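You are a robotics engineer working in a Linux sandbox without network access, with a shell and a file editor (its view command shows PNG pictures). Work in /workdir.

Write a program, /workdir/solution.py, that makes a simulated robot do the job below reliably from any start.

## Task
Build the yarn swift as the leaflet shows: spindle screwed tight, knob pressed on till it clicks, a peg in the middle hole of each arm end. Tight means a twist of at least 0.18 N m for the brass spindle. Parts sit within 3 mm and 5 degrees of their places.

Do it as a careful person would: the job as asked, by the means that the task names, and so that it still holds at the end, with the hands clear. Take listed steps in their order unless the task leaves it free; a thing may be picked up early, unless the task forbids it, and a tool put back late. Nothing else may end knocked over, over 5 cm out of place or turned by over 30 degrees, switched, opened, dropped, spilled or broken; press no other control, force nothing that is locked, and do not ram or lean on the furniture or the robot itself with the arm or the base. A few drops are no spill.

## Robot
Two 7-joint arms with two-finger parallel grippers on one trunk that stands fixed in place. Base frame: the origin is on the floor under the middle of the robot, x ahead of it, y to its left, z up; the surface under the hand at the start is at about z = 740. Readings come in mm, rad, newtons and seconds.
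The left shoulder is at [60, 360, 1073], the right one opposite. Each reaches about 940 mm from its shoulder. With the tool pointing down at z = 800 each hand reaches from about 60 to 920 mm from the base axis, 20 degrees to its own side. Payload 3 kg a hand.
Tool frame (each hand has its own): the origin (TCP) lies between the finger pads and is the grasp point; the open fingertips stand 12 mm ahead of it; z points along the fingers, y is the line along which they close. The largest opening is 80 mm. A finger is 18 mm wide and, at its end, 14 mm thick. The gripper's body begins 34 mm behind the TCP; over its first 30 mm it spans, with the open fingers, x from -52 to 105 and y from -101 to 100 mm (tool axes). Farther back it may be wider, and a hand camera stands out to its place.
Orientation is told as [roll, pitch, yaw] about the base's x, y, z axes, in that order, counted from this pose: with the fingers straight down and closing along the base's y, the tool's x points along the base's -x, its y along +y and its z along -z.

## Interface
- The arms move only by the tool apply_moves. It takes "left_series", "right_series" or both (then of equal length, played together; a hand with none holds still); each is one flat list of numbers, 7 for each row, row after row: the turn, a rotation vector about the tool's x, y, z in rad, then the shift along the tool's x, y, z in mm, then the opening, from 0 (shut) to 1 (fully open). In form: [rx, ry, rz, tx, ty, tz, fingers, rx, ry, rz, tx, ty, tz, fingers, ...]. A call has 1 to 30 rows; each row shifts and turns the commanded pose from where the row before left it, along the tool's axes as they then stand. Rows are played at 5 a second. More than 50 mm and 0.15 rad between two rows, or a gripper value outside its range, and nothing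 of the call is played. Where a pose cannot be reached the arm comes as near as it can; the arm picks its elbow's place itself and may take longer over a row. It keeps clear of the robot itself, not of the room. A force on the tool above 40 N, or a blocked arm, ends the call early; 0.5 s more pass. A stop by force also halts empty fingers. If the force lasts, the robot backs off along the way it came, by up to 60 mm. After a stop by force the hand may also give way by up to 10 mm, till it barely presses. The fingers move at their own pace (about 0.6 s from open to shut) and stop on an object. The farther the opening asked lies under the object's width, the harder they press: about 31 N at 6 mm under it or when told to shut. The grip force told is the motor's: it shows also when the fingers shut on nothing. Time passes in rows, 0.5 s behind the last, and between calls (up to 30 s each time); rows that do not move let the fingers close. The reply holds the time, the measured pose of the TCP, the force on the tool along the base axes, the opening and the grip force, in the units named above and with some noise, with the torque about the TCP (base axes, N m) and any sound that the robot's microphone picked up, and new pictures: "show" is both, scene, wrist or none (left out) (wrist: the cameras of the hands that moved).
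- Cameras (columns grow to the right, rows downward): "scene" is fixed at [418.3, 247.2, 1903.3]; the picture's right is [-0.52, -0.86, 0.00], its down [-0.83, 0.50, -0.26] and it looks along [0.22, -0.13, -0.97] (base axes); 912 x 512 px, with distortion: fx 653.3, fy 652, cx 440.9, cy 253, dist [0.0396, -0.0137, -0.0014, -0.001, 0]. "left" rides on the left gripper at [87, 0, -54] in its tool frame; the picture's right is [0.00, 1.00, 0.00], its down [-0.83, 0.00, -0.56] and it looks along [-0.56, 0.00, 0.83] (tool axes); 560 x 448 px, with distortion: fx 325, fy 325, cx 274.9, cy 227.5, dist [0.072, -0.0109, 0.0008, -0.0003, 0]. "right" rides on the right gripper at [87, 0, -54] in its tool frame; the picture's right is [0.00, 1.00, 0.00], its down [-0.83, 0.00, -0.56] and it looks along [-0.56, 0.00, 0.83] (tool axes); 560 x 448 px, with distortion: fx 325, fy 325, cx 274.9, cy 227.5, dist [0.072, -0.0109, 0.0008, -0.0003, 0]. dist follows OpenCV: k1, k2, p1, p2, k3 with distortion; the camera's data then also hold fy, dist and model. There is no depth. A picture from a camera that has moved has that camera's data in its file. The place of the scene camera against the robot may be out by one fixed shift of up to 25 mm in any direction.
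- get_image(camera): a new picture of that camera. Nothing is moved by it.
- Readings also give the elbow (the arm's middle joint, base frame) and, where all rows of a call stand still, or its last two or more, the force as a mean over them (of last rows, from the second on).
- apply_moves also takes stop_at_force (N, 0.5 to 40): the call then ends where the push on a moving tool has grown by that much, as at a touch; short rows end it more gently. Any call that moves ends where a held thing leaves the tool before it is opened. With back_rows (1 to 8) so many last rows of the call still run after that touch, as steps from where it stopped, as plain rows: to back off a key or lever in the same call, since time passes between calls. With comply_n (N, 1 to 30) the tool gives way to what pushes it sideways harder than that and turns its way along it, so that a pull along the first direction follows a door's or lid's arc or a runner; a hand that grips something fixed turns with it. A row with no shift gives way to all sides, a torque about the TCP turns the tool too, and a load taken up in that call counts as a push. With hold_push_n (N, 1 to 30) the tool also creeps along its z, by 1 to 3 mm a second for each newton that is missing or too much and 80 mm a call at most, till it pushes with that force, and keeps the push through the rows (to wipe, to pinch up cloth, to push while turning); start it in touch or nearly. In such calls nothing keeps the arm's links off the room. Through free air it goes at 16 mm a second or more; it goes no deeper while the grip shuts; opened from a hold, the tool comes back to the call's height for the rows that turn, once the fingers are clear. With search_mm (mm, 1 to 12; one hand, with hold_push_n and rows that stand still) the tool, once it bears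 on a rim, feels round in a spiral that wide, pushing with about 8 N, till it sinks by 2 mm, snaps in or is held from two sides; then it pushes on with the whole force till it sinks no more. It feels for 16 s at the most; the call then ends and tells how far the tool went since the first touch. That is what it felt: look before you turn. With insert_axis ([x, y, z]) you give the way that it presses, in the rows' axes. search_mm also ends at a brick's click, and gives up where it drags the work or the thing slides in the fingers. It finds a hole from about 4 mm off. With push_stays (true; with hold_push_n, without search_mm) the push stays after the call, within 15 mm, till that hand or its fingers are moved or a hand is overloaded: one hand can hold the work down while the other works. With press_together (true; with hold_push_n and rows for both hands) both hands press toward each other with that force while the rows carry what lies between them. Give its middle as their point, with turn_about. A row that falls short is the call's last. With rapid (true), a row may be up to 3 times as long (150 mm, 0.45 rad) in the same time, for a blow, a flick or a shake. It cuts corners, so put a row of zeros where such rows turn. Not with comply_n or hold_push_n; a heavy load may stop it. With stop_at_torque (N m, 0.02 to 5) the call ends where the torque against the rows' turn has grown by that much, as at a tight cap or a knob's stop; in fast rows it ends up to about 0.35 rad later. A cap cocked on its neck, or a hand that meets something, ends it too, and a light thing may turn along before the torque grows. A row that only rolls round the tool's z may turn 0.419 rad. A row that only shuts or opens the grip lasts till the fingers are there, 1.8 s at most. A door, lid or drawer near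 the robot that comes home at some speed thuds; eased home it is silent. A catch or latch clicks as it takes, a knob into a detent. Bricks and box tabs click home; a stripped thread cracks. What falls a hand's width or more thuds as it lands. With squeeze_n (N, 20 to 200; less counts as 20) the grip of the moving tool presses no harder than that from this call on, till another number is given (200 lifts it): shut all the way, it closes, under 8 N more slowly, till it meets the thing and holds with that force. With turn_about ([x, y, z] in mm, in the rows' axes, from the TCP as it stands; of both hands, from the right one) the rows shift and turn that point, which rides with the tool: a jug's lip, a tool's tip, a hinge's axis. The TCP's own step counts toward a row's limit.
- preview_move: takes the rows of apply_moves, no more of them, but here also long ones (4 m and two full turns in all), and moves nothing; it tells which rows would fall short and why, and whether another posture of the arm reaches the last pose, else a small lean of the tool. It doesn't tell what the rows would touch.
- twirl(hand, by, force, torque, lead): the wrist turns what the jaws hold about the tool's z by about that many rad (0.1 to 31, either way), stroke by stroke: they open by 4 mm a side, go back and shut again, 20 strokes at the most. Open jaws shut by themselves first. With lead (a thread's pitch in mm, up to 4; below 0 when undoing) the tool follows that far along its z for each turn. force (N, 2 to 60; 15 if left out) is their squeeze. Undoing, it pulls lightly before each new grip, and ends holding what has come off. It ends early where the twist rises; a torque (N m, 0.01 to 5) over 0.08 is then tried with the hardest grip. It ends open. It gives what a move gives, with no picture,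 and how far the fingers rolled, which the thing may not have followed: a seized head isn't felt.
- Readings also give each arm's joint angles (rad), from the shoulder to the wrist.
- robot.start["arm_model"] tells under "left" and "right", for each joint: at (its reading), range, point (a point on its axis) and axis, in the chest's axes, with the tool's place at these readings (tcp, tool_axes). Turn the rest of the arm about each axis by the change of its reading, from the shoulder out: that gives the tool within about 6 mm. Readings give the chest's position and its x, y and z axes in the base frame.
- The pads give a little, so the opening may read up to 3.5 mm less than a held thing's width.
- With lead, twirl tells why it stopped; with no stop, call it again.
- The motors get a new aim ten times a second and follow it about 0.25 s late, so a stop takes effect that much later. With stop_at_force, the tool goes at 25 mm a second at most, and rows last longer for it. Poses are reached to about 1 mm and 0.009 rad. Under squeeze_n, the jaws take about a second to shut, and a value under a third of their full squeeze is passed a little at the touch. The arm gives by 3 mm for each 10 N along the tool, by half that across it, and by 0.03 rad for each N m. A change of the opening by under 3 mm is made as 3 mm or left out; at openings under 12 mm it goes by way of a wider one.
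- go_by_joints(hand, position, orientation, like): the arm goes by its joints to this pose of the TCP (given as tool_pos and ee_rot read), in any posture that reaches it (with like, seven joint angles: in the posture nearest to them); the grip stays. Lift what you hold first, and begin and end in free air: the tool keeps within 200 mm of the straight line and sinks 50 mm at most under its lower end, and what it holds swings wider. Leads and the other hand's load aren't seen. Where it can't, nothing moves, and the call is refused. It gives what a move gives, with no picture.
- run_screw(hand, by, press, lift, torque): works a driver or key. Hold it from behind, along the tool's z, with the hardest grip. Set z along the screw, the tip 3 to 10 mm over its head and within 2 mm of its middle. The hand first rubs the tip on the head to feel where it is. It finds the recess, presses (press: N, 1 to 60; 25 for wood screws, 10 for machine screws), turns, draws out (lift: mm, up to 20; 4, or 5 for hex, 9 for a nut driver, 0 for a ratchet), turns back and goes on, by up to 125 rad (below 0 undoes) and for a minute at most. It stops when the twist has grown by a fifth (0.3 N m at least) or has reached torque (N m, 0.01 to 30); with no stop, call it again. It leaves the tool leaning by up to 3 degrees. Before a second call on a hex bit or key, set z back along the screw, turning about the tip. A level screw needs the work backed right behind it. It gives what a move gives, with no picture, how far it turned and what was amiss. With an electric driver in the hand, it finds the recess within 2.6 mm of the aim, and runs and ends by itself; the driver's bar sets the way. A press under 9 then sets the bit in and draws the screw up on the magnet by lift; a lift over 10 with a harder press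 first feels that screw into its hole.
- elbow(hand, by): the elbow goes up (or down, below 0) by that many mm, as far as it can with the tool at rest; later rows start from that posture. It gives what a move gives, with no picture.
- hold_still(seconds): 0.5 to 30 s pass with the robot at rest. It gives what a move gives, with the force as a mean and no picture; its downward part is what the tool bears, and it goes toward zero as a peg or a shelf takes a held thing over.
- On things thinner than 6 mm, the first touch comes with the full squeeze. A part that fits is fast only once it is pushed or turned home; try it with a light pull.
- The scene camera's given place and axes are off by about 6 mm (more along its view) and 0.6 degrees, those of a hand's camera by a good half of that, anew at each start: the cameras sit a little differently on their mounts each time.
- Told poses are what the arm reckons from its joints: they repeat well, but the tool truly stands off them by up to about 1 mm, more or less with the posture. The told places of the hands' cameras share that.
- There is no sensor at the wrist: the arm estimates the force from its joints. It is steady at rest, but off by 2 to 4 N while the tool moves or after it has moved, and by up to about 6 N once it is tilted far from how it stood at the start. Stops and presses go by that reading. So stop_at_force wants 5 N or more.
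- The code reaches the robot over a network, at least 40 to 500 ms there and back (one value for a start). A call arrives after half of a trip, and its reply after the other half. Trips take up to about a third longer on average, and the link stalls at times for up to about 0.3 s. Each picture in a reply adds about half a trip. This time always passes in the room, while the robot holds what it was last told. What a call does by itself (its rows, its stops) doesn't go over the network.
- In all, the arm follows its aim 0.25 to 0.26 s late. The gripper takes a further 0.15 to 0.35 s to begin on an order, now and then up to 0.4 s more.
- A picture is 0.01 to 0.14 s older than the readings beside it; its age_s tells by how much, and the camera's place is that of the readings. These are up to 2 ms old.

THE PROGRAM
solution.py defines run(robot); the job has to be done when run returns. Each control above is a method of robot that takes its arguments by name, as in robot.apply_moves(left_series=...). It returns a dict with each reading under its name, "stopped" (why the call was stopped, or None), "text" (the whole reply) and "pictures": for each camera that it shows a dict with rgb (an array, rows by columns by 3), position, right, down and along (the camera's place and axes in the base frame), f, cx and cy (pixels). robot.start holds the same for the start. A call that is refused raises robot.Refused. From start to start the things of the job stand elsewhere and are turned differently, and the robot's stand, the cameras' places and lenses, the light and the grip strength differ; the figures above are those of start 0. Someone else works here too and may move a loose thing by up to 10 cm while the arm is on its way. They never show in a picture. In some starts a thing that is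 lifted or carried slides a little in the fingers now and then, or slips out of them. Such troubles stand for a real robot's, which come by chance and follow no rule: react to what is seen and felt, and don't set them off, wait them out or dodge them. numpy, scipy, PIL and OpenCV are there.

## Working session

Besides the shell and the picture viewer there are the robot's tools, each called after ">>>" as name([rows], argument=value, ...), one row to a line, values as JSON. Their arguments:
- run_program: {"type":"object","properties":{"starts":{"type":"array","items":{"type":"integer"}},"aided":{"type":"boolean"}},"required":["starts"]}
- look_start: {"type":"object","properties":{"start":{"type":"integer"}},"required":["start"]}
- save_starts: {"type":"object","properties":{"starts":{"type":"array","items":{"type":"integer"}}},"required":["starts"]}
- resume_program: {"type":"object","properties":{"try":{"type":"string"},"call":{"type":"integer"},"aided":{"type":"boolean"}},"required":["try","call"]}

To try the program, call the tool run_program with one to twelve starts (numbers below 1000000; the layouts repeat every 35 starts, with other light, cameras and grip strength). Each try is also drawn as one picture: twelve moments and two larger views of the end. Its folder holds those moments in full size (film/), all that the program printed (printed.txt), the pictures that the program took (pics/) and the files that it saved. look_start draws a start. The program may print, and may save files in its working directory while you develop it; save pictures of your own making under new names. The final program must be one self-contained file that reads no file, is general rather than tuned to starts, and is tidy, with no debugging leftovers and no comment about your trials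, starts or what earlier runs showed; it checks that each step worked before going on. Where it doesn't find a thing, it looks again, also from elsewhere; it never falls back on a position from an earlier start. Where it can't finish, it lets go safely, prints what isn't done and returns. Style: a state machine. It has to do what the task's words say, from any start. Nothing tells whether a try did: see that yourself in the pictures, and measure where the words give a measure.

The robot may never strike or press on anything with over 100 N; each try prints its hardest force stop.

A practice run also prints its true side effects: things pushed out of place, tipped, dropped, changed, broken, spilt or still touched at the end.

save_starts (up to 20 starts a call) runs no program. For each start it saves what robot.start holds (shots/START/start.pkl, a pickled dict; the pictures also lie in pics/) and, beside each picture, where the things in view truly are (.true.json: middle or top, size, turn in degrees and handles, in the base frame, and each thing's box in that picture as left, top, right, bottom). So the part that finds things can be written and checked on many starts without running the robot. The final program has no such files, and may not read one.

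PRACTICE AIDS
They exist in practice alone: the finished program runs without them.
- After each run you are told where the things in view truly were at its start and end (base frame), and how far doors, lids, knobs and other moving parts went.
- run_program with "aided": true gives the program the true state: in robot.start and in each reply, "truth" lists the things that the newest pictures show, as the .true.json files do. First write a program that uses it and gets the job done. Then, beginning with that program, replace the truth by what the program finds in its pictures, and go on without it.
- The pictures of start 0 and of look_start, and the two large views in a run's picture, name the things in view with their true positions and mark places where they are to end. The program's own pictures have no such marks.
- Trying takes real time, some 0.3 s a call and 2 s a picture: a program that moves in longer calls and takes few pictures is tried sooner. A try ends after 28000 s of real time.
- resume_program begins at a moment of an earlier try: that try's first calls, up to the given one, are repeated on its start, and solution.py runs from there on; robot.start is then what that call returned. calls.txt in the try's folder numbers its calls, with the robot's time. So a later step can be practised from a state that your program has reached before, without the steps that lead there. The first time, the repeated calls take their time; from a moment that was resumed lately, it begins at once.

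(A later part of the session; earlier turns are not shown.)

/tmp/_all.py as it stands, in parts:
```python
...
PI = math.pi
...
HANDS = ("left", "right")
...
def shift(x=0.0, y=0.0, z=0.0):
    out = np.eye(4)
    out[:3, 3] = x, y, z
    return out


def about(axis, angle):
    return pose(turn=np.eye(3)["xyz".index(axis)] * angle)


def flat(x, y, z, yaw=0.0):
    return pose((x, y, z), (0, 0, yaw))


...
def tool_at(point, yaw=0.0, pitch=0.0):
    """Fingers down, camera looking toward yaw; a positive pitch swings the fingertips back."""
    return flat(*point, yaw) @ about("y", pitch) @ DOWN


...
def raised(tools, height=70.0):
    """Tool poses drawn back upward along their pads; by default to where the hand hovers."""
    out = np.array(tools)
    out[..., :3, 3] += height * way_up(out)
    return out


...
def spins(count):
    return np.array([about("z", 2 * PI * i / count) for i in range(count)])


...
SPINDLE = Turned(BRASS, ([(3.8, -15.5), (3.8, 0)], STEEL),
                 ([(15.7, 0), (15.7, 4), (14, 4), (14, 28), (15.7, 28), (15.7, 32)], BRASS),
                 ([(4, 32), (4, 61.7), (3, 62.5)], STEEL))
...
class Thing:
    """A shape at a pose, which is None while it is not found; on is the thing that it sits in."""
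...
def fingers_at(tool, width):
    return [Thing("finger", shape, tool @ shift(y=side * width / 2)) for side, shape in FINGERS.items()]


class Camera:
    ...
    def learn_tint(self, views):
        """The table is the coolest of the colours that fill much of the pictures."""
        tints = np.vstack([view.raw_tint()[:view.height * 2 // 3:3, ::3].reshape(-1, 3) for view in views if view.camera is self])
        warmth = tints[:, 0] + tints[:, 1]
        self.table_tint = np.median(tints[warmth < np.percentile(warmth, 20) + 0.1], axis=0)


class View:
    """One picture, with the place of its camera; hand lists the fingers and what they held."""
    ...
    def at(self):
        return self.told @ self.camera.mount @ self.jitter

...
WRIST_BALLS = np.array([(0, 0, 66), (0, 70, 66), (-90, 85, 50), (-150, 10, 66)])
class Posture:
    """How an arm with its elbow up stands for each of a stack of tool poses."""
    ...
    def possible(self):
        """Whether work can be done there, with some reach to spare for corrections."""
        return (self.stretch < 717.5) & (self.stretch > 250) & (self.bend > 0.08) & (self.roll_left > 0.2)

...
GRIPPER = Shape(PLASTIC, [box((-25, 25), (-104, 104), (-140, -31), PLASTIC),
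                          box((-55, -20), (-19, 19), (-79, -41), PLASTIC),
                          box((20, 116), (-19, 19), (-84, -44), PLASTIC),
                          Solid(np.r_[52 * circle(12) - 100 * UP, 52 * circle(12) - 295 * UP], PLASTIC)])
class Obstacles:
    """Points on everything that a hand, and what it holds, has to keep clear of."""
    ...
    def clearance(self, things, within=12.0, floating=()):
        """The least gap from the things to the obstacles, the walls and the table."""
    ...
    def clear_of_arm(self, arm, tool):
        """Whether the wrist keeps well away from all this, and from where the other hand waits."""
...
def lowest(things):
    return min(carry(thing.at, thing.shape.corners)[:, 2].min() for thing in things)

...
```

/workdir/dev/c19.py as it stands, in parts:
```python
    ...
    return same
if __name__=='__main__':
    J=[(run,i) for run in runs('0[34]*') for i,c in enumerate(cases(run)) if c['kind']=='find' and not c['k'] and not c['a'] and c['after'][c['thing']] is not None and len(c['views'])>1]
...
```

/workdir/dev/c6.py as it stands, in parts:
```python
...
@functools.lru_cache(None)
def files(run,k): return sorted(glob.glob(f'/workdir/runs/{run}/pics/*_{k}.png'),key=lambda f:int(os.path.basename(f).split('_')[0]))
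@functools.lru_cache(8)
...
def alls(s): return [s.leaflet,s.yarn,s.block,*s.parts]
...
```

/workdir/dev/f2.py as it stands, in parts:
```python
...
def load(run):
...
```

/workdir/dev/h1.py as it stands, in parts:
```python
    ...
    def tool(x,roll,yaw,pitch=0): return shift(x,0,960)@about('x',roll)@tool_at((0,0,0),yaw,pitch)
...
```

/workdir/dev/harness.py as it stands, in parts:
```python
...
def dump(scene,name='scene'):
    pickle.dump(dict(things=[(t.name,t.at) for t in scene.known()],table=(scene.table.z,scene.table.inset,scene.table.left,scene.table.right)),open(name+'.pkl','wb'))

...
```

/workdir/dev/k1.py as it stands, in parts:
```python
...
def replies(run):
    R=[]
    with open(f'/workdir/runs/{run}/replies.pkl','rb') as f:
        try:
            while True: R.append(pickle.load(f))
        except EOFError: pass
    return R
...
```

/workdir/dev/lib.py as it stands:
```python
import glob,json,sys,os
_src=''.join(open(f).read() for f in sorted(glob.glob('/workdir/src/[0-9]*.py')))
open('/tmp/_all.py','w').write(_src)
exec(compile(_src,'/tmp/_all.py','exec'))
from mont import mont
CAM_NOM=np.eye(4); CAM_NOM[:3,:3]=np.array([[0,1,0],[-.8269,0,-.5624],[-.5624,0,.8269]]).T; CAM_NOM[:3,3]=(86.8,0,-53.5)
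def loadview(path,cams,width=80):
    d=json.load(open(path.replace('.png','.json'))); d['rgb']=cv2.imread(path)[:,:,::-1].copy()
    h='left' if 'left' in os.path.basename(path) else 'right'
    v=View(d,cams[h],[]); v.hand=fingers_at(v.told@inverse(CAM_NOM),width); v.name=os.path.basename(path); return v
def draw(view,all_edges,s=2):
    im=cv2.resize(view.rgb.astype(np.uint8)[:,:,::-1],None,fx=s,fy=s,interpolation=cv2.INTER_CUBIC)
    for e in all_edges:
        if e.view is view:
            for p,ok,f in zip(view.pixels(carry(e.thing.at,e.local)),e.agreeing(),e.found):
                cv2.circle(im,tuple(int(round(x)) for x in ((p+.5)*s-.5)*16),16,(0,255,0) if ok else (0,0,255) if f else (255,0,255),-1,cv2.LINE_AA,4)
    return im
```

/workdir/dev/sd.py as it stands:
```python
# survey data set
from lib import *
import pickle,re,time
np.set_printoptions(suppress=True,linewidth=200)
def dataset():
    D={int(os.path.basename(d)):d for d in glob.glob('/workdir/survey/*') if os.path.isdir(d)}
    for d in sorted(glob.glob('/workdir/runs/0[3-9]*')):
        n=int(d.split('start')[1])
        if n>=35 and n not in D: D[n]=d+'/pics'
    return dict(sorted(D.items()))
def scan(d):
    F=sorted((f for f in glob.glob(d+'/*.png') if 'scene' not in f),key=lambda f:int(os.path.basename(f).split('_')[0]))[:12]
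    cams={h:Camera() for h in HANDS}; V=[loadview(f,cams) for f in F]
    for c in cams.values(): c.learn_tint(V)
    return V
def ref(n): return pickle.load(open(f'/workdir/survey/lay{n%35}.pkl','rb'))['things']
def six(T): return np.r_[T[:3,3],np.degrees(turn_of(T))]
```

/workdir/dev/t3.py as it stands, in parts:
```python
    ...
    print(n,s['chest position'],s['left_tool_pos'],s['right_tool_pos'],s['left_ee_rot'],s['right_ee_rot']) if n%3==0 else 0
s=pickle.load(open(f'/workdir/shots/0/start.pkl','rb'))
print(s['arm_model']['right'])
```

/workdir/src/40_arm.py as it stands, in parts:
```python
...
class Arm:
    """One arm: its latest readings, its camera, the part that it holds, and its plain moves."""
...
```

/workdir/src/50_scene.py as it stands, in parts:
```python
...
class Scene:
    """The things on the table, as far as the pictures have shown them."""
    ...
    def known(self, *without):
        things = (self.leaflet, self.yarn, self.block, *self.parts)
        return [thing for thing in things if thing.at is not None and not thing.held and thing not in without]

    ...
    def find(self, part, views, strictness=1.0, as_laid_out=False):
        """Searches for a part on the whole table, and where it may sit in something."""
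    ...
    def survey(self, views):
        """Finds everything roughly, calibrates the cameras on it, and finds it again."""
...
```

View /workdir/runs/047_start277/film.png

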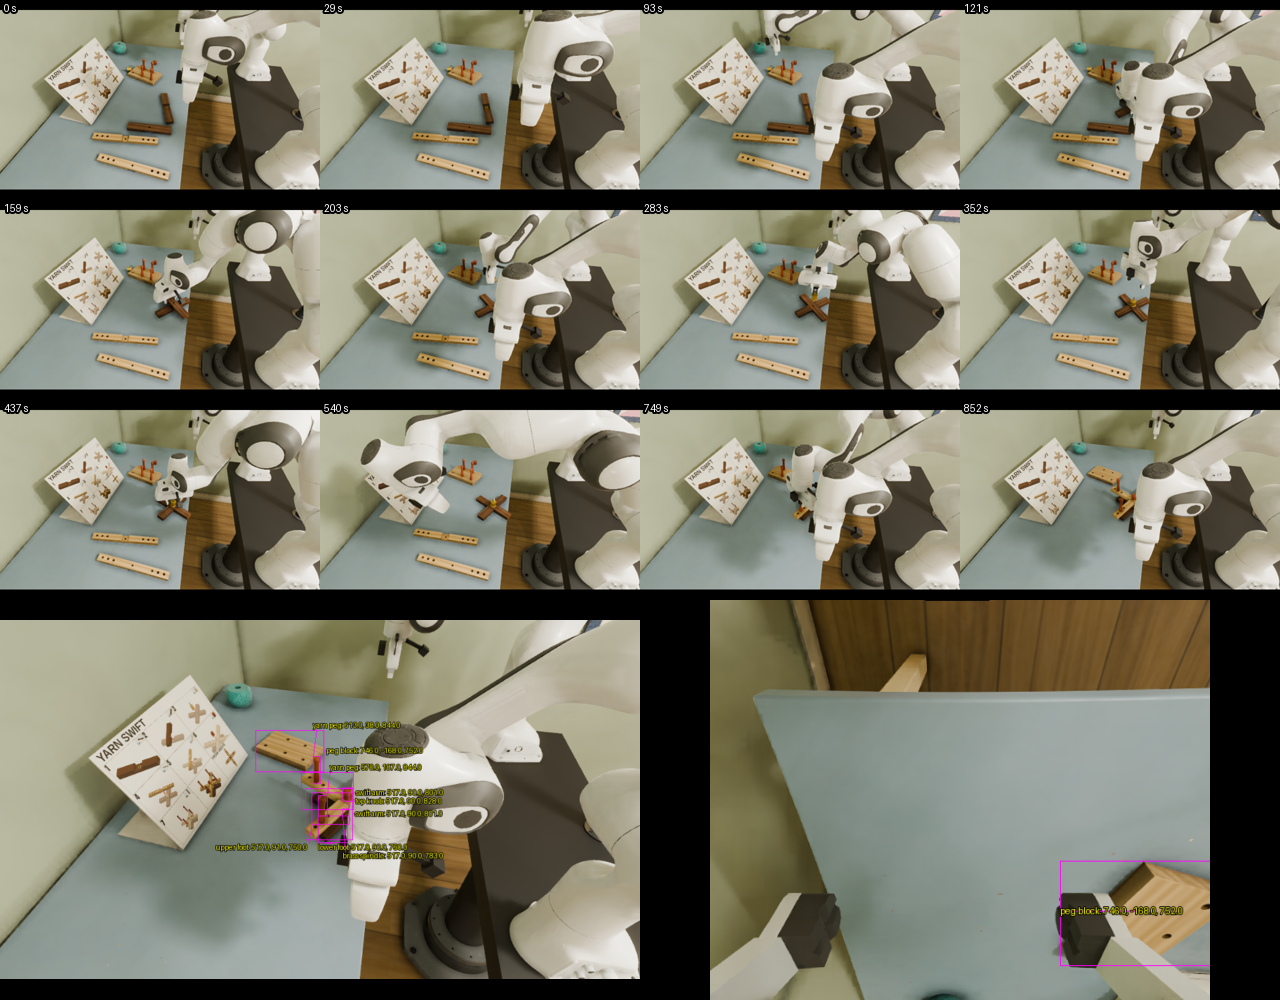

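>>> run_program(starts=[281,282,283,284,285,286,287,288,289,290,291,292])

```text
start 281: the program ran to its end; ended at 714 s after 335 calls; force stops 0; side effects: none; picture: runs/048_start281/film.png
truly, at the start (base frame, mm): 
truly, at the end (base frame, mm): lower foot middle [640.0, 0.0, 750.0], turned -158.0 degrees; upper foot middle [640.0, -1.0, 750.0], turned -68.0 degrees; swift arm middle [640.0, 0.0, 801.0], turned 22.0 degrees; swift arm middle [640.0, 0.0, 801.0], turned -68.0 degrees; yarn peg middle [742.0, 41.0, 844.0], turned -38.0 degrees; yarn peg middle [681.0, -102.0, 844.0], turned -99.0 degrees; yarn peg middle [599.0, 102.0, 844.0], turned -128.0 degrees; yarn peg middle [538.0, -41.0, 844.0], turned -83.0 degrees; brass spindle middle [640.0, 0.0, 783.0], turned -56.0 degrees; top knob middle [640.0, 0.0, 828.0], turned -72.0 degrees; peg block middle [690.0, -354.0, 752.0], turned -116.0 degrees
pick: the spindle slipped out of the fingers
pick: the lower arm is not where it was
The yarn swift is built.

start 282: the program ran to its end; ended at 629 s after 320 calls; force stops 0; side effects: none; picture: runs/048_start282/film.png
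truly, at the start (base frame, mm): 
truly, at the end (base frame, mm): lower foot middle [650.0, 43.0, 750.0], turned 87.0 degrees; upper foot middle [649.0, 44.0, 750.0], turned -3.0 degrees; swift arm middle [650.0, 43.0, 801.0], turned -93.0 degrees; swift arm middle [650.0, 43.0, 801.0], turned -3.0 degrees; yarn peg middle [760.0, 37.0, 844.0], turned -63.0 degrees; yarn peg middle [657.0, 153.0, 844.0], turned -64.0 degrees; yarn peg middle [644.0, -67.0, 844.0], turned -49.0 degrees; yarn peg middle [540.0, 49.0, 844.0], turned -63.0 degrees; brass spindle middle [650.0, 43.0, 783.0], turned -41.0 degrees; top knob middle [650.0, 43.0, 828.0], turned 122.0 degrees; peg block middle [684.0, -199.0, 752.0], turned -91.0 degrees
pick: the fingers met something on their way to the lower foot
The yarn swift is built.

start 283: the program ran to its end; ended at 549 s after 316 calls; force stops 0; side effects: none; picture: runs/048_start283/film.png
truly, at the start (base frame, mm): 
truly, at the end (base frame, mm): lower foot middle [619.0, 46.0, 750.0], turned -130.0 degrees; upper foot middle [618.0, 46.0, 750.0], turned -40.0 degrees; swift arm middle [619.0, 47.0, 801.0], turned 51.0 degrees; swift arm middle [619.0, 47.0, 801.0], turned -39.0 degrees; yarn peg middle [704.0, -23.0, 844.0], turned -84.0 degrees; yarn peg middle [689.0, 132.0, 844.0], turned -84.0 degrees; yarn peg middle [549.0, -38.0, 844.0], turned -100.0 degrees; yarn peg middle [534.0, 116.0, 844.0], turned -69.0 degrees; brass spindle middle [619.0, 46.0, 783.0], turned -96.0 degrees; top knob middle [619.0, 46.0, 828.0], turned -77.0 degrees; peg block middle [598.0, -207.0, 752.0], turned -110.0 degrees
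The yarn swift is built.

start 284: the program ran to its end; ended at 549 s after 297 calls; force stops 0; side effects: none; picture: runs/048_start284/film.png
truly, at the start (base frame, mm): 
truly, at the end (base frame, mm): lower foot middle [590.0, 13.0, 750.0], turned 14.0 degrees; upper foot middle [589.0, 13.0, 750.0], turned -76.0 degrees; swift arm middle [590.0, 13.0, 801.0], turned -166.0 degrees; swift arm middle [590.0, 13.0, 801.0], turned -76.0 degrees; yarn peg middle [697.0, 38.0, 844.0], turned -106.0 degrees; top knob middle [590.0, 13.0, 828.0], turned -99.0 degrees; peg block middle [616.0, -281.0, 752.0], turned -118.0 degrees
The yarn swift is built.

start 285: the program ran to its end; ended at 650 s after 357 calls; force stops 0; side effects: none; picture: runs/048_start285/film.png
truly, at the start (base frame, mm): 
truly, at the end (base frame, mm): lower foot middle [518.0, 89.0, 750.0], turned -175.0 degrees; upper foot middle [518.0, 89.0, 750.0], turned -85.0 degrees; swift arm middle [518.0, 89.0, 801.0], turned 5.0 degrees; swift arm middle [518.0, 89.0, 801.0], turned -84.0 degrees; yarn peg middle [627.0, 99.0, 844.0], turned -93.0 degrees; yarn peg middle [529.0, -21.0, 844.0], turned -70.0 degrees; yarn peg middle [507.0, 198.0, 844.0], turned -25.0 degrees; yarn peg middle [408.0, 78.0, 844.0], turned -53.0 degrees; top knob middle [518.0, 89.0, 828.0], turned -165.0 degrees
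pick: the upper foot slipped out of the fingers
The yarn swift is built.

start 286: the program ran to its end; ended at 616 s after 334 calls; force stops 0; side effects: none; picture: runs/048_start286/film.png
truly, at the start (base frame, mm): 
truly, at the end (base frame, mm): lower foot middle [667.0, 1.0, 750.0], turned -159.0 degrees; upper foot middle [667.0, 0.0, 750.0], turned -69.0 degrees; swift arm middle [667.0, 1.0, 801.0], turned 21.0 degrees; swift arm middle [667.0, 1.0, 801.0], turned -69.0 degrees; yarn peg middle [770.0, 40.0, 844.0], turned -39.0 degrees; yarn peg middle [706.0, -102.0, 844.0], turned -99.0 degrees; yarn peg middle [628.0, 104.0, 844.0], turned -129.0 degrees; yarn peg middle [564.0, -38.0, 844.0], turned -69.0 degrees; brass spindle middle [667.0, 1.0, 783.0], turned -45.0 degrees; top knob middle [667.0, 1.0, 828.0], turned -119.0 degrees; peg block middle [738.0, -350.0, 752.0], turned -115.0 degrees
The yarn swift is built.

start 287: the program ran to its end; ended at 518 s after 301 calls; force stops 0; side effects: none; picture: runs/048_start287/film.png
truly, at the start (base frame, mm): 
truly, at the end (base frame, mm): lower foot middle [589.0, 89.0, 750.0], turned 13.0 degrees; upper foot middle [588.0, 89.0, 750.0], turned -77.0 degrees; swift arm middle [588.0, 89.0, 801.0], turned 14.0 degrees; swift arm middle [588.0, 89.0, 801.0], turned -76.0 degrees; yarn peg middle [695.0, 115.0, 844.0], turned -62.0 degrees; yarn peg middle [614.0, -18.0, 844.0], turned -75.0 degrees; yarn peg middle [562.0, 196.0, 844.0], turned -62.0 degrees; yarn peg middle [481.0, 63.0, 844.0], turned -62.0 degrees; brass spindle middle [589.0, 89.0, 783.0], turned -93.0 degrees; top knob middle [589.0, 89.0, 828.0], turned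 59.0 degrees; peg block middle [610.0, -144.0, 752.0], turned -93.0 degrees
The yarn swift is built.

start 288: the program ran to its end; ended at 790 s after 363 calls; force stops 0; side effects: none; picture: runs/048_start288/film.png
truly, at the start (base frame, mm): 
truly, at the end (base frame, mm): lower foot middle [589.0, 105.0, 750.0], turned -95.0 degrees; upper foot middle [589.0, 105.0, 750.0], turned -5.0 degrees; swift arm middle [589.0, 105.0, 801.0], turned -95.0 degrees; swift arm middle [589.0, 105.0, 801.0], turned -5.0 degrees; yarn peg middle [699.0, 95.0, 844.0], turned -36.0 degrees; yarn peg middle [599.0, 215.0, 844.0], turned -95.0 degrees; yarn peg middle [580.0, -5.0, 844.0], turned -125.0 degrees; yarn peg middle [479.0, 114.0, 844.0], turned -65.0 degrees; brass spindle middle [589.0, 105.0, 783.0], turned 98.0 degrees; top knob middle [589.0, 105.0, 828.0], turned 154.0 degrees; peg block middle [764.0, -251.0, 752.0], turned -120.0 degrees
place: the knob slipped out of the fingers
The yarn swift is built.

start 289: the program ran to its end; ended at 522 s after 302 calls; force stops 0; side effects: none; picture: runs/048_start289/film.png
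truly, at the start (base frame, mm): 
truly, at the end (base frame, mm): lower foot middle [575.0, 59.0, 750.0], turned 4.0 degrees; upper foot middle [575.0, 59.0, 750.0], turned -86.0 degrees; swift arm middle [575.0, 59.0, 801.0], turned 4.0 degrees; swift arm middle [575.0, 59.0, 801.0], turned -87.0 degrees; yarn peg middle [685.0, 65.0, 844.0], turned -42.0 degrees; yarn peg middle [582.0, -51.0, 844.0], turned -73.0 degrees; yarn peg middle [569.0, 168.0, 844.0], turned -41.0 degrees; yarn peg middle [465.0, 52.0, 844.0], turned -27.0 degrees; brass spindle middle [575.0, 59.0, 783.0], turned -109.0 degrees; top knob middle [575.0, 59.0, 828.0], turned 169.0 degrees; peg block middle [609.0, -212.0, 752.0], turned -69.0 degrees
The yarn swift is built.

start 290: the program ran to its end; ended at 1059 s after 449 calls; force stops 0; side effects: none; picture: runs/048_start290/film.png
truly, at the start (base frame, mm): 
truly, at the end (base frame, mm): lower foot middle [574.0, 150.0, 750.0], turned -175.0 degrees; upper foot middle [573.0, 150.0, 750.0], turned -85.0 degrees; swift arm middle [574.0, 150.0, 801.0], turned 6.0 degrees; swift arm middle [574.0, 149.0, 801.0], turned -85.0 degrees; yarn peg middle [683.0, 161.0, 844.0], turned -101.0 degrees; yarn peg middle [584.0, 40.0, 844.0], turned -100.0 degrees; yarn peg middle [564.0, 259.0, 844.0], turned -85.0 degrees; brass spindle middle [574.0, 150.0, 783.0], turned -93.0 degrees; top knob middle [574.0, 150.0, 828.0], turned 152.0 degrees; peg block middle [680.0, -110.0, 752.0], turned -117.0 degrees
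pick: the lower foot is not where it was
place: the spindle did not go in
place: row 23 steps farther than a row can; nothing moved
search: row 3 steps farther than a row can; nothing moved
place: row 16 steps farther than a row can; nothing moved
place: row 16 steps farther than a row can; nothing moved
place: row 30 steps farther than a row can; nothing moved
place: row 29 steps farther than a row can; nothing moved
place: row 13 steps farther than a row can; nothing moved
The yarn swift is built.

start 291: the program ran to its end; ended at 202 s after 93 calls; force stops 0; side effects: none; picture: runs/048_start291/film.png
truly, at the start (base frame, mm): 
truly, at the end (base frame, mm): 
pick: the fingers missed the spindle
drag: no hand gets at the spindle
drag: no hand gets at the spindle
drag: no hand gets at the spindle
drag: no hand gets at the spindle
drag: no hand gets at the spindle
drag: no hand gets at the spindle
drag: no hand gets at the spindle
drag: no hand gets at the spindle
Not done: spindle not fitted; lower arm not fitted; upper arm not fitted; knob not fitted; peg not fitted; peg not fitted; peg not fitted; peg not fitted; spindle not tight; knob not clicked; last check not passed

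start 292: the program ran to its end; ended at 601 s after 319 calls; force stops 0; side effects: none; picture: runs/048_start292/film.png
truly, at the start (base frame, mm): 
truly, at the end (base frame, mm): lower foot middle [556.0, 135.0, 750.0], turned -28.0 degrees; upper foot middle [555.0, 135.0, 750.0], turned -118.0 degrees; swift arm middle [555.0, 136.0, 801.0], turned -25.0 degrees; swift arm middle [555.0, 136.0, 801.0], turned -115.0 degrees; yarn peg middle [655.0, 90.0, 844.0], turned -69.0 degrees; yarn peg middle [603.0, 236.0, 844.0], turned -115.0 degrees; yarn peg middle [508.0, 37.0, 844.0], turned -85.0 degrees; yarn peg middle [456.0, 182.0, 844.0], turned -40.0 degrees; brass spindle middle [556.0, 135.0, 783.0], turned 168.0 degrees; top knob middle [556.0, 135.0, 828.0], turned -144.0 degrees
The yarn swift is built.
```

```bash
cd /workdir/runs/048_start291; python3 - <<'E'
import json,glob,numpy as np,cv2
calls=[l.split() for l in open('calls.txt')]
P=[(int(c[0]),float(c[1])) for c in calls if c[3]=='get_image']
F=sorted(f for f in glob.glob('pics/*.png') if not f.startswith('pics/000'))
sel=[]
for (n,t),f in zip(P,F):
    j=json.load(open(f[:-3]+'json')); print(n,int(t),f[5:-4],np.round(j['position']).astype(int),np.round(j['along'],1),end=' | '); sel.append((n,f))
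ims=[]
for n,f in sel[10:12]+sel[-10:]:
    im=cv2.resize(cv2.imread(f)[::-1,::-1],None,fx=.55,fy=.55,interpolation=cv2.INTER_AREA).copy(); cv2.putText(im,str(n),(5,20),0,.7,(0,255,255),2); ims.append(im)
while len(ims)%4: ims.append(ims[0]*0)
cv2.imwrite('/tmp/a.png',np.vstack([np.hstack(ims[i:i+4]) for i in range(0,len(ims),4)]))
E
echo; tail -32 calls.txt | awk '{printf "%s:%s%s ", $1,int($2),($4=="get_image"?"P":$4=="apply_moves"?"":$4)} END{print ""}'
```

```text
6 8 007_left [ 547  370 1159] [ 0.2 -0.  -1. ] | 8 11 009_left [ 549   48 1160] [ 0.2  0.  -1. ] | 10 14 012_left [ 672  405 1040] [ 0.1 -0.3 -0.9] | 12 18 014_left [494 300 985] [ 0.6  0.  -0.8] | 14 21 017_left [ 660  198 1041] [ 0.1  0.3 -0.9] | 17 26 021_right [ 547 -370 1160] [ 0.2  0.  -1. ] | 19 29 023_right [ 549  -50 1160] [ 0.2 -0.  -1. ] | 21 33 026_right [ 671 -305 1040] [ 0.1  0.3 -0.9] | 23 36 028_right [ 494 -200  986] [ 0.6  0.  -0.8] | 25 39 031_right [ 662  -98 1041] [ 0.1 -0.3 -0.9] | 29 80 037_right [ 941 -163  990] [-0.1 -0.  -1. ] | 31 87 040_right [ 711 -158 1058] [ 0.6  0.  -0.8] | 36 100 047_left [719 189 877] [ 0.6  0.1 -0.8] | 42 110 054_left [718 188 867] [ 0.6  0.1 -0.8] | 44 113 057_left [583  36 837] [ 0.4  0.4 -0.8] | 49 122 063_left [584  36 877] [ 0.4  0.4 -0.8] | 51 126 065_left [680 292 877] [ 0.5  0.1 -0.8] | 57 136 073_left [680 291 868] [ 0.5  0.1 -0.8] | 59 140 075_left [554  84 841] [ 0.4 -0.4 -0.8] | 62 143 079_left [583 112 831] [ 0.4 -0.4 -0.8] | 70 154 088_left [583 111 877] [ 0.4 -0.4 -0.8] | 73 166 092_right [ 950 -154  912] [-0.2  0.  -1. ] | 80 178 100_right [ 949 -154  911] [-0.2  0.  -1. ] | 82 180 102_right [ 929 -155 1046] [-0.1 -0.  -1. ] | 84 186 105_right [ 706 -156 1047] [ 0.6  0.  -0.8] | 85 188 106_right [ 706 -156 1047] [ 0.6  0.  -0.8] | 86 190 107_right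 [ 706 -156 1047] [ 0.6  0.  -0.8] | 87 192 108_right [ 706 -156 1047] [ 0.6  0.  -0.8] | 88 193 109_right [ 706 -156 1047] [ 0.6  0.  -0.8] | 89 194 110_right [ 706 -156 1047] [ 0.6  0.  -0.8] | 90 195 111_right [ 706 -156 1047] [ 0.6  0.  -0.8] | 91 196 112_right [ 706 -156 1047] [ 0.6  0.  -0.8] | 92 197 114_right [ 706 -156 1047] [ 0.6  0.  -0.8] | 
62:143P 63:144 64:145 65:146 66:150 67:151 68:153 69:154 70:154P 71:159 72:166 73:166P 74:168 75:172 76:173 77:174 78:176 79:178 80:178P 81:180 82:180P 83:186 84:186P 85:188P 86:190P 87:192P 88:193P 89:194P 90:195P 91:196P 92:197P 93:201 
```

View /tmp/a.png

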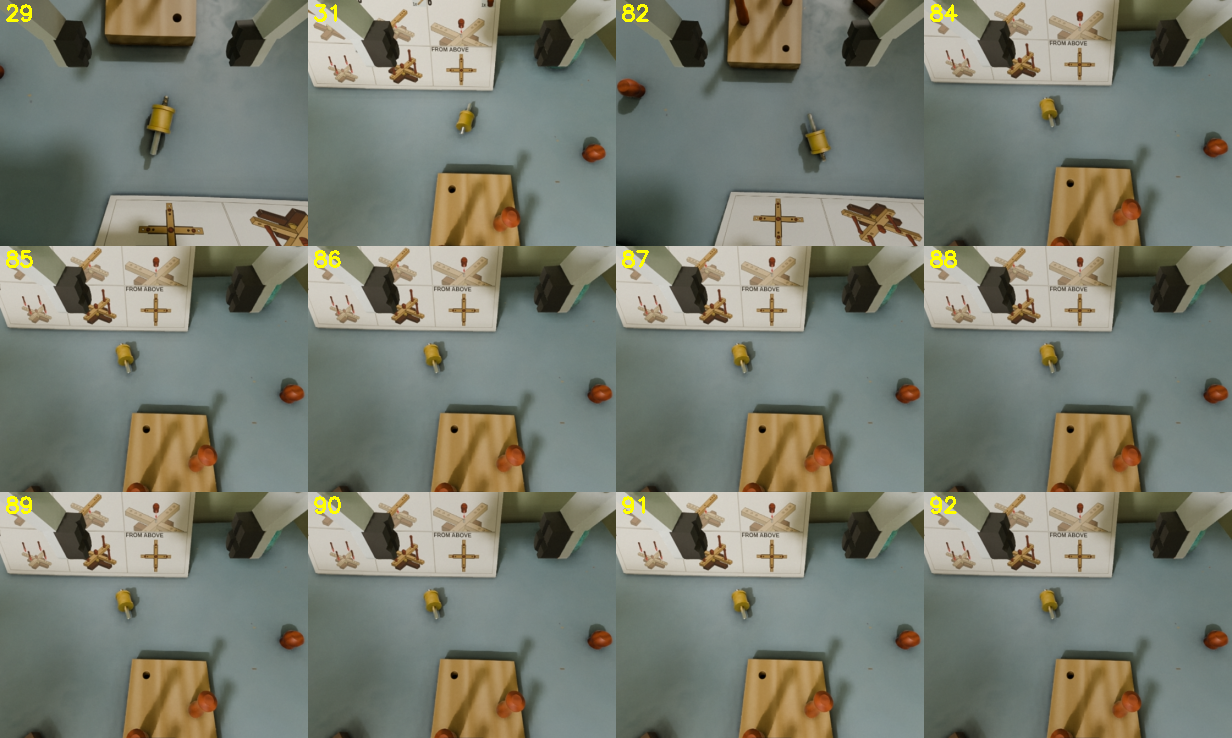

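```bash
cd /workdir/dev; cat s3.py | head -50; ls; ls ../shots | head -3; grep -n "start" ../runs/042_start256/log.txt | head -3
```

```text
from sd import *
D=dataset(); K=list(D)[int(sys.argv[1])::2] if len(sys.argv)==2 else list(map(int,sys.argv[2:]))
for n in K:
    V=scan(D[n]); sc=Scene(); t0=time.time(); sc.survey(V); R=dict(ref(n)); out=[]; low=9
    for t in (sc.leaflet,sc.block,*sc.parts[:6]):
        if t.at is None: out.append(t.name+' None'); continue
        a,b=(carry(T,(0,0,16)) for T in (t.at,R[t.name])); d=np.linalg.norm(a-b)
        if d>(25 if t is sc.leaflet else 5) or (t is sc.block and apart(t.at,R[t.name])[1]>.1): out.append('%s off %.0f'%(t.name,d))
        if t in (sc.block,*sc.bars): low=min(low,agreement([Edges(v,t,sc.known(),2) for v in best_views(V,t,sc.known(t),4)],t)[0])
    print(n,'z%.1f'%sc.table.z,'%.2f'%low,*out,end=' | ',flush=True)
__pycache__
c1.py
c10.py
c11.py
c12.py
c13.py
c14.py
c15.py
c16.py
c17.py
c18.py
c19.py
c2.py
c3.py
c4.py
c5.py
c6.py
c7.py
c8.py
c9.py
cam.py
crop.py
ctx
drop.py
e1.py
e2.py
e3.py
ed.py
f1.py
f10.py
f2.py
f3.py
f4.py
f5.py
f6.py
f7.py
f8.py
f9.py
geo.py
geo2.py
h1.py
h2.py
harness.py
inj.py
k1.py
lib.py
m1.py
m2.py
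mo.py
mont.py
p1.py
p2.py
p3.py
p4.py
p5.py
plain_043.py
plain_047.py
plot.py
pv.py
r1.py
r2.py
r3.py
r4.py
r5.py
r6.py
rec.py
replay.py
resume.py
resume.txt
s2.py
s3.py
s9.py
sd.py
sum
survey_prog.py
t1.py
t10.py
t11.py
t12.py
t13.py
t2.py
t3.py
t9.py
x1.py
0
1
10
```

```bash
cd /workdir/dev; cat > a291.py <<'E'
# offline scene from a plain run's pictures
from c6 import *
import json,types
def offline(run,upto=999):
    d=f'/workdir/runs/{run}/'
    start=pickle.load(open('/workdir/shots/0/start.pkl','rb')); robot=types.SimpleNamespace(start=start)
    arms=[Arm(robot,h) for h in HANDS]; A={a.name:a for a in arms}
    calls=[l.split() for l in open(d+'calls.txt')]; N=[0,0]+[int(c[0]) for c in calls if c[3]=='get_image']
    V={}
    for n,f in zip(N,sorted(f for f in glob.glob(d+'pics/*.png') if 'scene' not in f)):
        if n>upto: break
        j=json.load(open(f[:-3]+'json')); j['rgb']=cv2.imread(f)[:,:,::-1]; a=A[f.split('_')[-1][:-4]]
        v=View(j,a.camera,[]); v.hand=fingers_at(v.told@inverse(a.eye),80); V[n if n else -1-(a.name=='right')]=v
    return arms,V
if __name__=='__main__':
    arms,V=offline('048_start291'); S=[v for n,v in V.items() if n<=25]
    for a in arms: a.camera.learn_tint(S)
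    sc=Scene(); sc.survey(S); print([(t.name,t.at[:3,3].round()) for t in sc.known()])
    sc.find(sc.upper_foot,[V[70]]) ; sc.find(sc.spindle,[V[80],V[82],V[84]]); print(sc.spindle.at.round(2),sc.leaflet.at.round(2), sc.upper_foot.at)
    pickle.dump(dict(things=[t.at for t in alls(sc)],table=(sc.table.z,sc.table.inset,sc.table.left,sc.table.right)),open('/tmp/s291.pkl','wb'))
    print([a.shoulder for a in arms])
E
OMP_NUM_THREADS=1 python3 a291.py; grep -h "shoulder\|chest" ../runs/048_start291/printed.txt | head -2; python3 - <<'E'
import pickle
f=open('/workdir/runs/042_start256/replies.pkl','rb'); r=pickle.load(f); print(r['chest position'],r['arm_model']['right']['point'][0])
E
```

```text
[('leaflet', array([1023.,  -16.,  740.])), ('yarn', array([1128., -396.,  740.])), ('block', array([ 706., -169.,  740.])), ('lower foot', array([770., 200., 740.])), ('upper foot', array([731., 305., 740.])), ('spindle', array([ 902., -155.,  755.])), ('lower arm', array([754., 399., 740.])), ('upper arm', array([836., 463., 740.])), ('knob', array([ 848., -388.,  740.])), ('peg', array([ 632., -132.,  764.])), ('peg', array([ 665., -203.,  764.])), ('peg', array([ 702., -134.,  764.])), ('peg', array([ 735., -205.,  764.]))]
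[[ -0.     0.3   -0.95 949.  ]
 [ -0.    -0.95  -0.3  -80.19]
 [ -1.     0.     0.   755.25]
 [  0.     0.     0.     1.  ]] [[   1.      0.03    0.   1023.21]
 [  -0.03    1.      0.    -16.27]
 [   0.      0.      1.    739.58]
 [   0.      0.      0.      1.  ]] None
[array([  60. ,  360.2, 1072.9]), array([  60. , -359.8, 1072.9])]
[0.0, -0.0, 1073.1] [60.0, -360.0, 0.0]
```

```bash
cd /workdir/dev; cat > t1.py <<'E'
from c6 import *
import types
start=pickle.load(open('/workdir/shots/0/start.pkl','rb')); arms=[Arm(types.SimpleNamespace(start=start),h) for h in HANDS]
D=pickle.load(open('/tmp/s291.pkl','rb')); sc=Scene()
sc.table.z,sc.table.inset,sc.table.left,sc.table.right=D['table']
for t,at in zip(alls(sc),D['things']): t.at=at
sc.lower_foot.at=flat(620,80,sc.table.z,0.7); sc.upper_foot.at=sc.lower_foot.at@about('z',PI/2); sc.upper_foot.on=sc.lower_foot
ob=Obstacles(sc.known(sc.spindle),sc.table); arm=arms[1]; sp=sc.spindle
if __name__=='__main__':
    for g in SPINDLE.far_grasps:
        T=sp.at@SPINDLE.spins@g.tool; ok=(T[:,2,2]<.05)&(abs(T[:,2,1])<.14)
        for t in T[ok]:
            p=Posture(arm,t); q=Posture(arm,raised(t))
            if p.stretch[0]<735 and p.roll_left[0]>0.2: print(g.width,g.tool[:3,3].round(),'lean %.0f'%np.degrees(math.acos(-t[2,2])),'stretch %.0f %.0f bend %.2f %.2f roll %.2f'%(p.stretch[0],q.stretch[0],p.bend[0],q.bend[0],p.roll_left[0]),'body %.1f'%ob.clearance([Thing('g',GRIPPER,t)]),ob.clear_of_arm(arm,t),'low %.1f'%(lowest(fingers_at(t,g.width+10))-sc.table.z))
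E
OMP_NUM_THREADS=1 python3 t1.py
```

```text
7.8 [ 5.  0. 59.] lean 40 stretch 704 686 bend 0.17 0.18 roll 2.09 body -19.8 False low 5.8
7.8 [-5.  0. 59.] lean 40 stretch 704 686 bend 0.17 0.18 roll 0.49 body 8.1 False low 5.8
7.8 [-6.  0. 59.] lean 35 stretch 709 693 bend 0.31 0.32 roll 0.50 body 12.0 False low 6.2
7.8 [ 6.  0. 59.] lean 35 stretch 709 693 bend 0.31 0.32 roll 2.09 body -9.1 False low 6.2
7.8 [-6.  0. 58.] lean 30 stretch 716 702 bend 0.47 0.46 roll 0.50 body 12.0 False low 6.6
7.8 [ 6.  0. 58.] lean 30 stretch 716 702 bend 0.47 0.46 roll 2.08 body -14.2 False low 6.6
7.8 [ 6.  0. 58.] lean 25 stretch 725 713 bend 0.64 0.62 roll 2.08 body -8.2 True low 7.2
7.8 [-6.  0. 58.] lean 25 stretch 725 713 bend 0.64 0.62 roll 0.50 body 12.0 True low 7.2
```

```bash
cd /workdir/dev; cp t1.py s291.py; cat > t2.py <<'E'
from s291 import *
def wc(t):
    p=Posture(arm,t); m=p.wrist+WRIST_BALLS[:,:2]@np.r_[p.forearm,p.hinge]
    return (np.linalg.norm(ob.points[:,None]-m,axis=2)-WRIST_BALLS[:,2]).min(0)
R=[]
for z,back in ((55,7),(58,8),(61,8)):
  for lean in range(40,91,3):
    for s in (1,-1):
      g=tool_at((0,0,z),0,math.radians(s*lean))@shift(z=-back)
      T=sp.at@spins(48)@g; ok=(T[:,2,2]<.05)&(abs(T[:,2,1])<.45)
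      for t0 in T[ok]:
        for a in np.arange(-6,7)/10:
            t=t0.copy(); t[:3,:3]=about('z',a)[:3,:3]@t[:3,:3]
            if Posture(arm,[t,raised(t)]).possible().all() and ob.clearance([Thing('g',GRIPPER,t)])>1:
                R.append((wc(t).min(),z,lean,a,t[2,1],Posture(arm,t).stretch[0],lowest(fingers_at(t,18))-sc.table.z,*wc(t)))
R=np.array(R)
for z in (55,58,61):
  for cant,ask in ((.14,.01),(.3,.41),(.45,.41),(.3,.61)):
    S=R[(R[:,1]==z)&(abs(R[:,4])<cant)&(abs(R[:,3])<ask)&(R[:,6]>1.5)]; print(z,cant,ask,S[S[:,0].argmax()].round(2) if len(S) else None)
E
OMP_NUM_THREADS=1 timeout 280 python3 t2.py; grep -n -i "wrist" -r /workdir/dev/*.py | grep -v "^/workdir/dev/plain" | head
```

```text
55 0.14 0.01 [ -9.58  55.    61.     0.     0.   717.43   6.72  -9.58   2.46  53.09  71.9 ]
55 0.3 0.41 [ -9.58  55.    61.     0.     0.   717.43   6.72  -9.58   2.46  53.09  71.9 ]
55 0.45 0.41 [ -9.58  55.    61.     0.     0.   717.43   6.72  -9.58   2.46  53.09  71.9 ]
55 0.3 0.61 [ -9.58  55.    61.     0.     0.   717.43   6.72  -9.58   2.46  53.09  71.9 ]
58 0.14 0.01 [ -6.26  58.    61.     0.    -0.13 714.63   4.6   -6.26  13.01  72.52  80.61]
58 0.3 0.41 [ -2.59  58.    64.    -0.2   -0.26 716.23   2.12  -2.59  16.33  75.41  80.75]
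58 0.45 0.41 [ -2.59  58.    64.    -0.2   -0.26 716.23   2.12  -2.59  16.33  75.41  80.75]
58 0.3 0.61 [ -2.59  58.    64.    -0.2   -0.26 716.23   2.12  -2.59  16.33  75.41  80.75]
61 0.14 0.01 [  3.79  61.    64.     0.    -0.13 717.07   4.94   3.79  19.42  75.91  83.51]
61 0.3 0.41 [  3.79  61.    64.     0.    -0.13 717.07   4.94   3.79  19.42  75.91  83.51]
61 0.45 0.41 [  3.79  61.    64.     0.    -0.13 717.07   4.94   3.79  19.42  75.91  83.51]
61 0.3 0.61 [  3.79  61.    64.     0.    -0.13 717.07   4.94   3.79  19.42  75.91  83.51]
/workdir/dev/e3.py:9:        r=mv([[0,0,0,0,0,0,OP[0]]],show='wrist') if LAST[0] is None else LAST[0]
/workdir/dev/e3.py:21:        r=mv([[0,0,STEP,0,0,0,0]]*2+[[0]*7]*STILL,hold_push_n=PUSH,show='wrist'); LAST[0]=r
/workdir/dev/k1.py:27:    print(r['right_joint angles']); print(p[3:].round(),a[4:].round(2),P.wrist,P.forearm,T[:3,2], unit(np.cross(P.forearm,T[:3,2])))
/workdir/dev/k1.py:39:                    E.append((np.linalg.norm(p[5]-P.wrist[0]),np.degrees(math.acos(min(1,abs(a[4]@P.forearm[0])))),abs(r[h+'_joint angles'][2])))
/workdir/dev/p3.py:20:            rows.append((round(np.linalg.norm(tall-p.wrist,axis=1).min()),round(p.stretch[0]),round(p.roll_left[0],1),'w%d'%g.width,'l%.0f'%np.degrees(math.acos(-tool[2,2]-1e-9)),'roll%.2f'%tool[2,1],'body%.0f'%b,'fing%.1f'%f,p.wrist[0].round()))
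/workdir/dev/survey_prog.py:43:        m.go(h,[610,s*370,1080],rpy(0,0.35,0),show='wrist')
/workdir/dev/survey_prog.py:44:        m.go(h,[610,s*50,1080],rpy(0,0.35,0),show='wrist')
/workdir/dev/survey_prog.py:48:            m.go(h,lookpose(T,d,R),R,show='wrist')
/workdir/dev/t2.py:3:    p=Posture(arm,t); m=p.wrist+WRIST_BALLS[:,:2]@np.r_[p.forearm,p.hinge]
/workdir/dev/t2.py:4:    return (np.linalg.norm(ob.points[:,None]-m,axis=2)-WRIST_BALLS[:,2]).min(0)
```

```bash
cd /workdir/dev; cat p5.py | head -40; cat sd.py | head -40; cd ../runs; grep -h "^   find \(spindle\|knob\) \[" 0[234]*/log.txt | python3 -c "
import sys,re,numpy as np
R=[]
for l in sys.stdin:
    v=[float(x) for x in re.findall(r'-?\d+\.',l)[:3]]
    R.append((round(min(np.hypot(v[0]-60,v[1]-s) for s in (360,-360))),l.split()[1]))
R.sort(); print(R[-40:])"
```

```text
from p1 import *
ims=[]
for n in map(int,sys.argv[1:]) if len(sys.argv)>1 else range(35):
    T,table=layout(n,False); d={t.name:t for t in T}; table.z=740.
    for t in T:
        if t.name!='peg' and t.name!='spindle': t.at[2,3]=740
    if 'yarn' in d and d['yarn'].at[0,3]<900: T.remove(d['yarn'])
    O=[t for t in T if t is not d['lower foot']]
    site=choose_site(arms,d['lower foot'],O,table,None)
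    P={t.name+str(i):carry(t.at,t.shape.skin) for i,t in enumerate(O)}
    tall=min((np.linalg.norm(p[p[:,2]>785][:,:2]-site[:2,3],axis=1).min(),k) for k,p in P.items() if (p[:,2]>785).any())
    feet=[Thing('g',LOWER_FOOT,site),Thing('g',LOWER_FOOT,site@about('z',PI/2))]
    swept=[Thing('g',LOWER_FOOT,site@about('z',-a+b)) for a in (0.2,0.4,0.6) for b in (0,PI/2)]
    ob=Obstacles(O,table)
    print(n,site[:2,3].round(),round(np.degrees(yaw_of(site))),'tall %.0f %s'%tall,'feet %.0f swept %.0f'%(ob.clearance(feet,80,feet),ob.clearance(swept,80,swept)),'inset %.0f'%table.inset_at(site[:3,3]))
    im=plot(T,table,0.33,(380,1050,-720,680),[Thing('g',LOWER_ARM,site),Thing('g',LOWER_ARM,site@about('z',PI/2))]); cv2.putText(im,str(n),(3,18),0,0.6,(255,255,255),2); cv2.imwrite(f'/tmp/site{n:02d}.png',im)
# survey data set
from lib import *
import pickle,re,time
np.set_printoptions(suppress=True,linewidth=200)
def dataset():
    D={int(os.path.basename(d)):d for d in glob.glob('/workdir/survey/*') if os.path.isdir(d)}
    for d in sorted(glob.glob('/workdir/runs/0[3-9]*')):
        n=int(d.split('start')[1])
        if n>=35 and n not in D: D[n]=d+'/pics'
    return dict(sorted(D.items()))
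def scan(d):
    F=sorted((f for f in glob.glob(d+'/*.png') if 'scene' not in f),key=lambda f:int(os.path.basename(f).split('_')[0]))[:12]
    cams={h:Camera() for h in HANDS}; V=[loadview(f,cams) for f in F]
    for c in cams.values(): c.learn_tint(V)
    return V
def ref(n): return pickle.load(open(f'/workdir/survey/lay{n%35}.pkl','rb'))['things']
def six(T): return np.r_[T[:3,3],np.degrees(turn_of(T))]
[(855, 'knob'), (855, 'knob'), (858, 'spindle'), (859, 'knob'), (859, 'knob'), (859, 'knob'), (859, 'knob'), (860, 'spindle'), (861, 'knob'), (864, 'spindle'), (865, 'knob'), (865, 'knob'), (865, 'knob'), (865, 'spindle'), (865, 'spindle'), (865, 'spindle'), (866, 'knob'), (866, 'spindle'), (866, 'spindle'), (869, 'knob'), (877, 'spindle'), (878, 'spindle'), (878, 'spindle'), (878, 'spindle'), (878, 'spindle'), (878, 'spindle'), (879, 'spindle'), (879, 'spindle'), (880, 'knob'), (880, 'knob'), (891, 'spindle'), (892, 'spindle'), (892, 'spindle'), (892, 'spindle'), (892, 'spindle'), (894, 'spindle'), (929, 'spindle'), (1087, 'spindle'), (1092, 'spindle'), (1095, 'spindle')]
```

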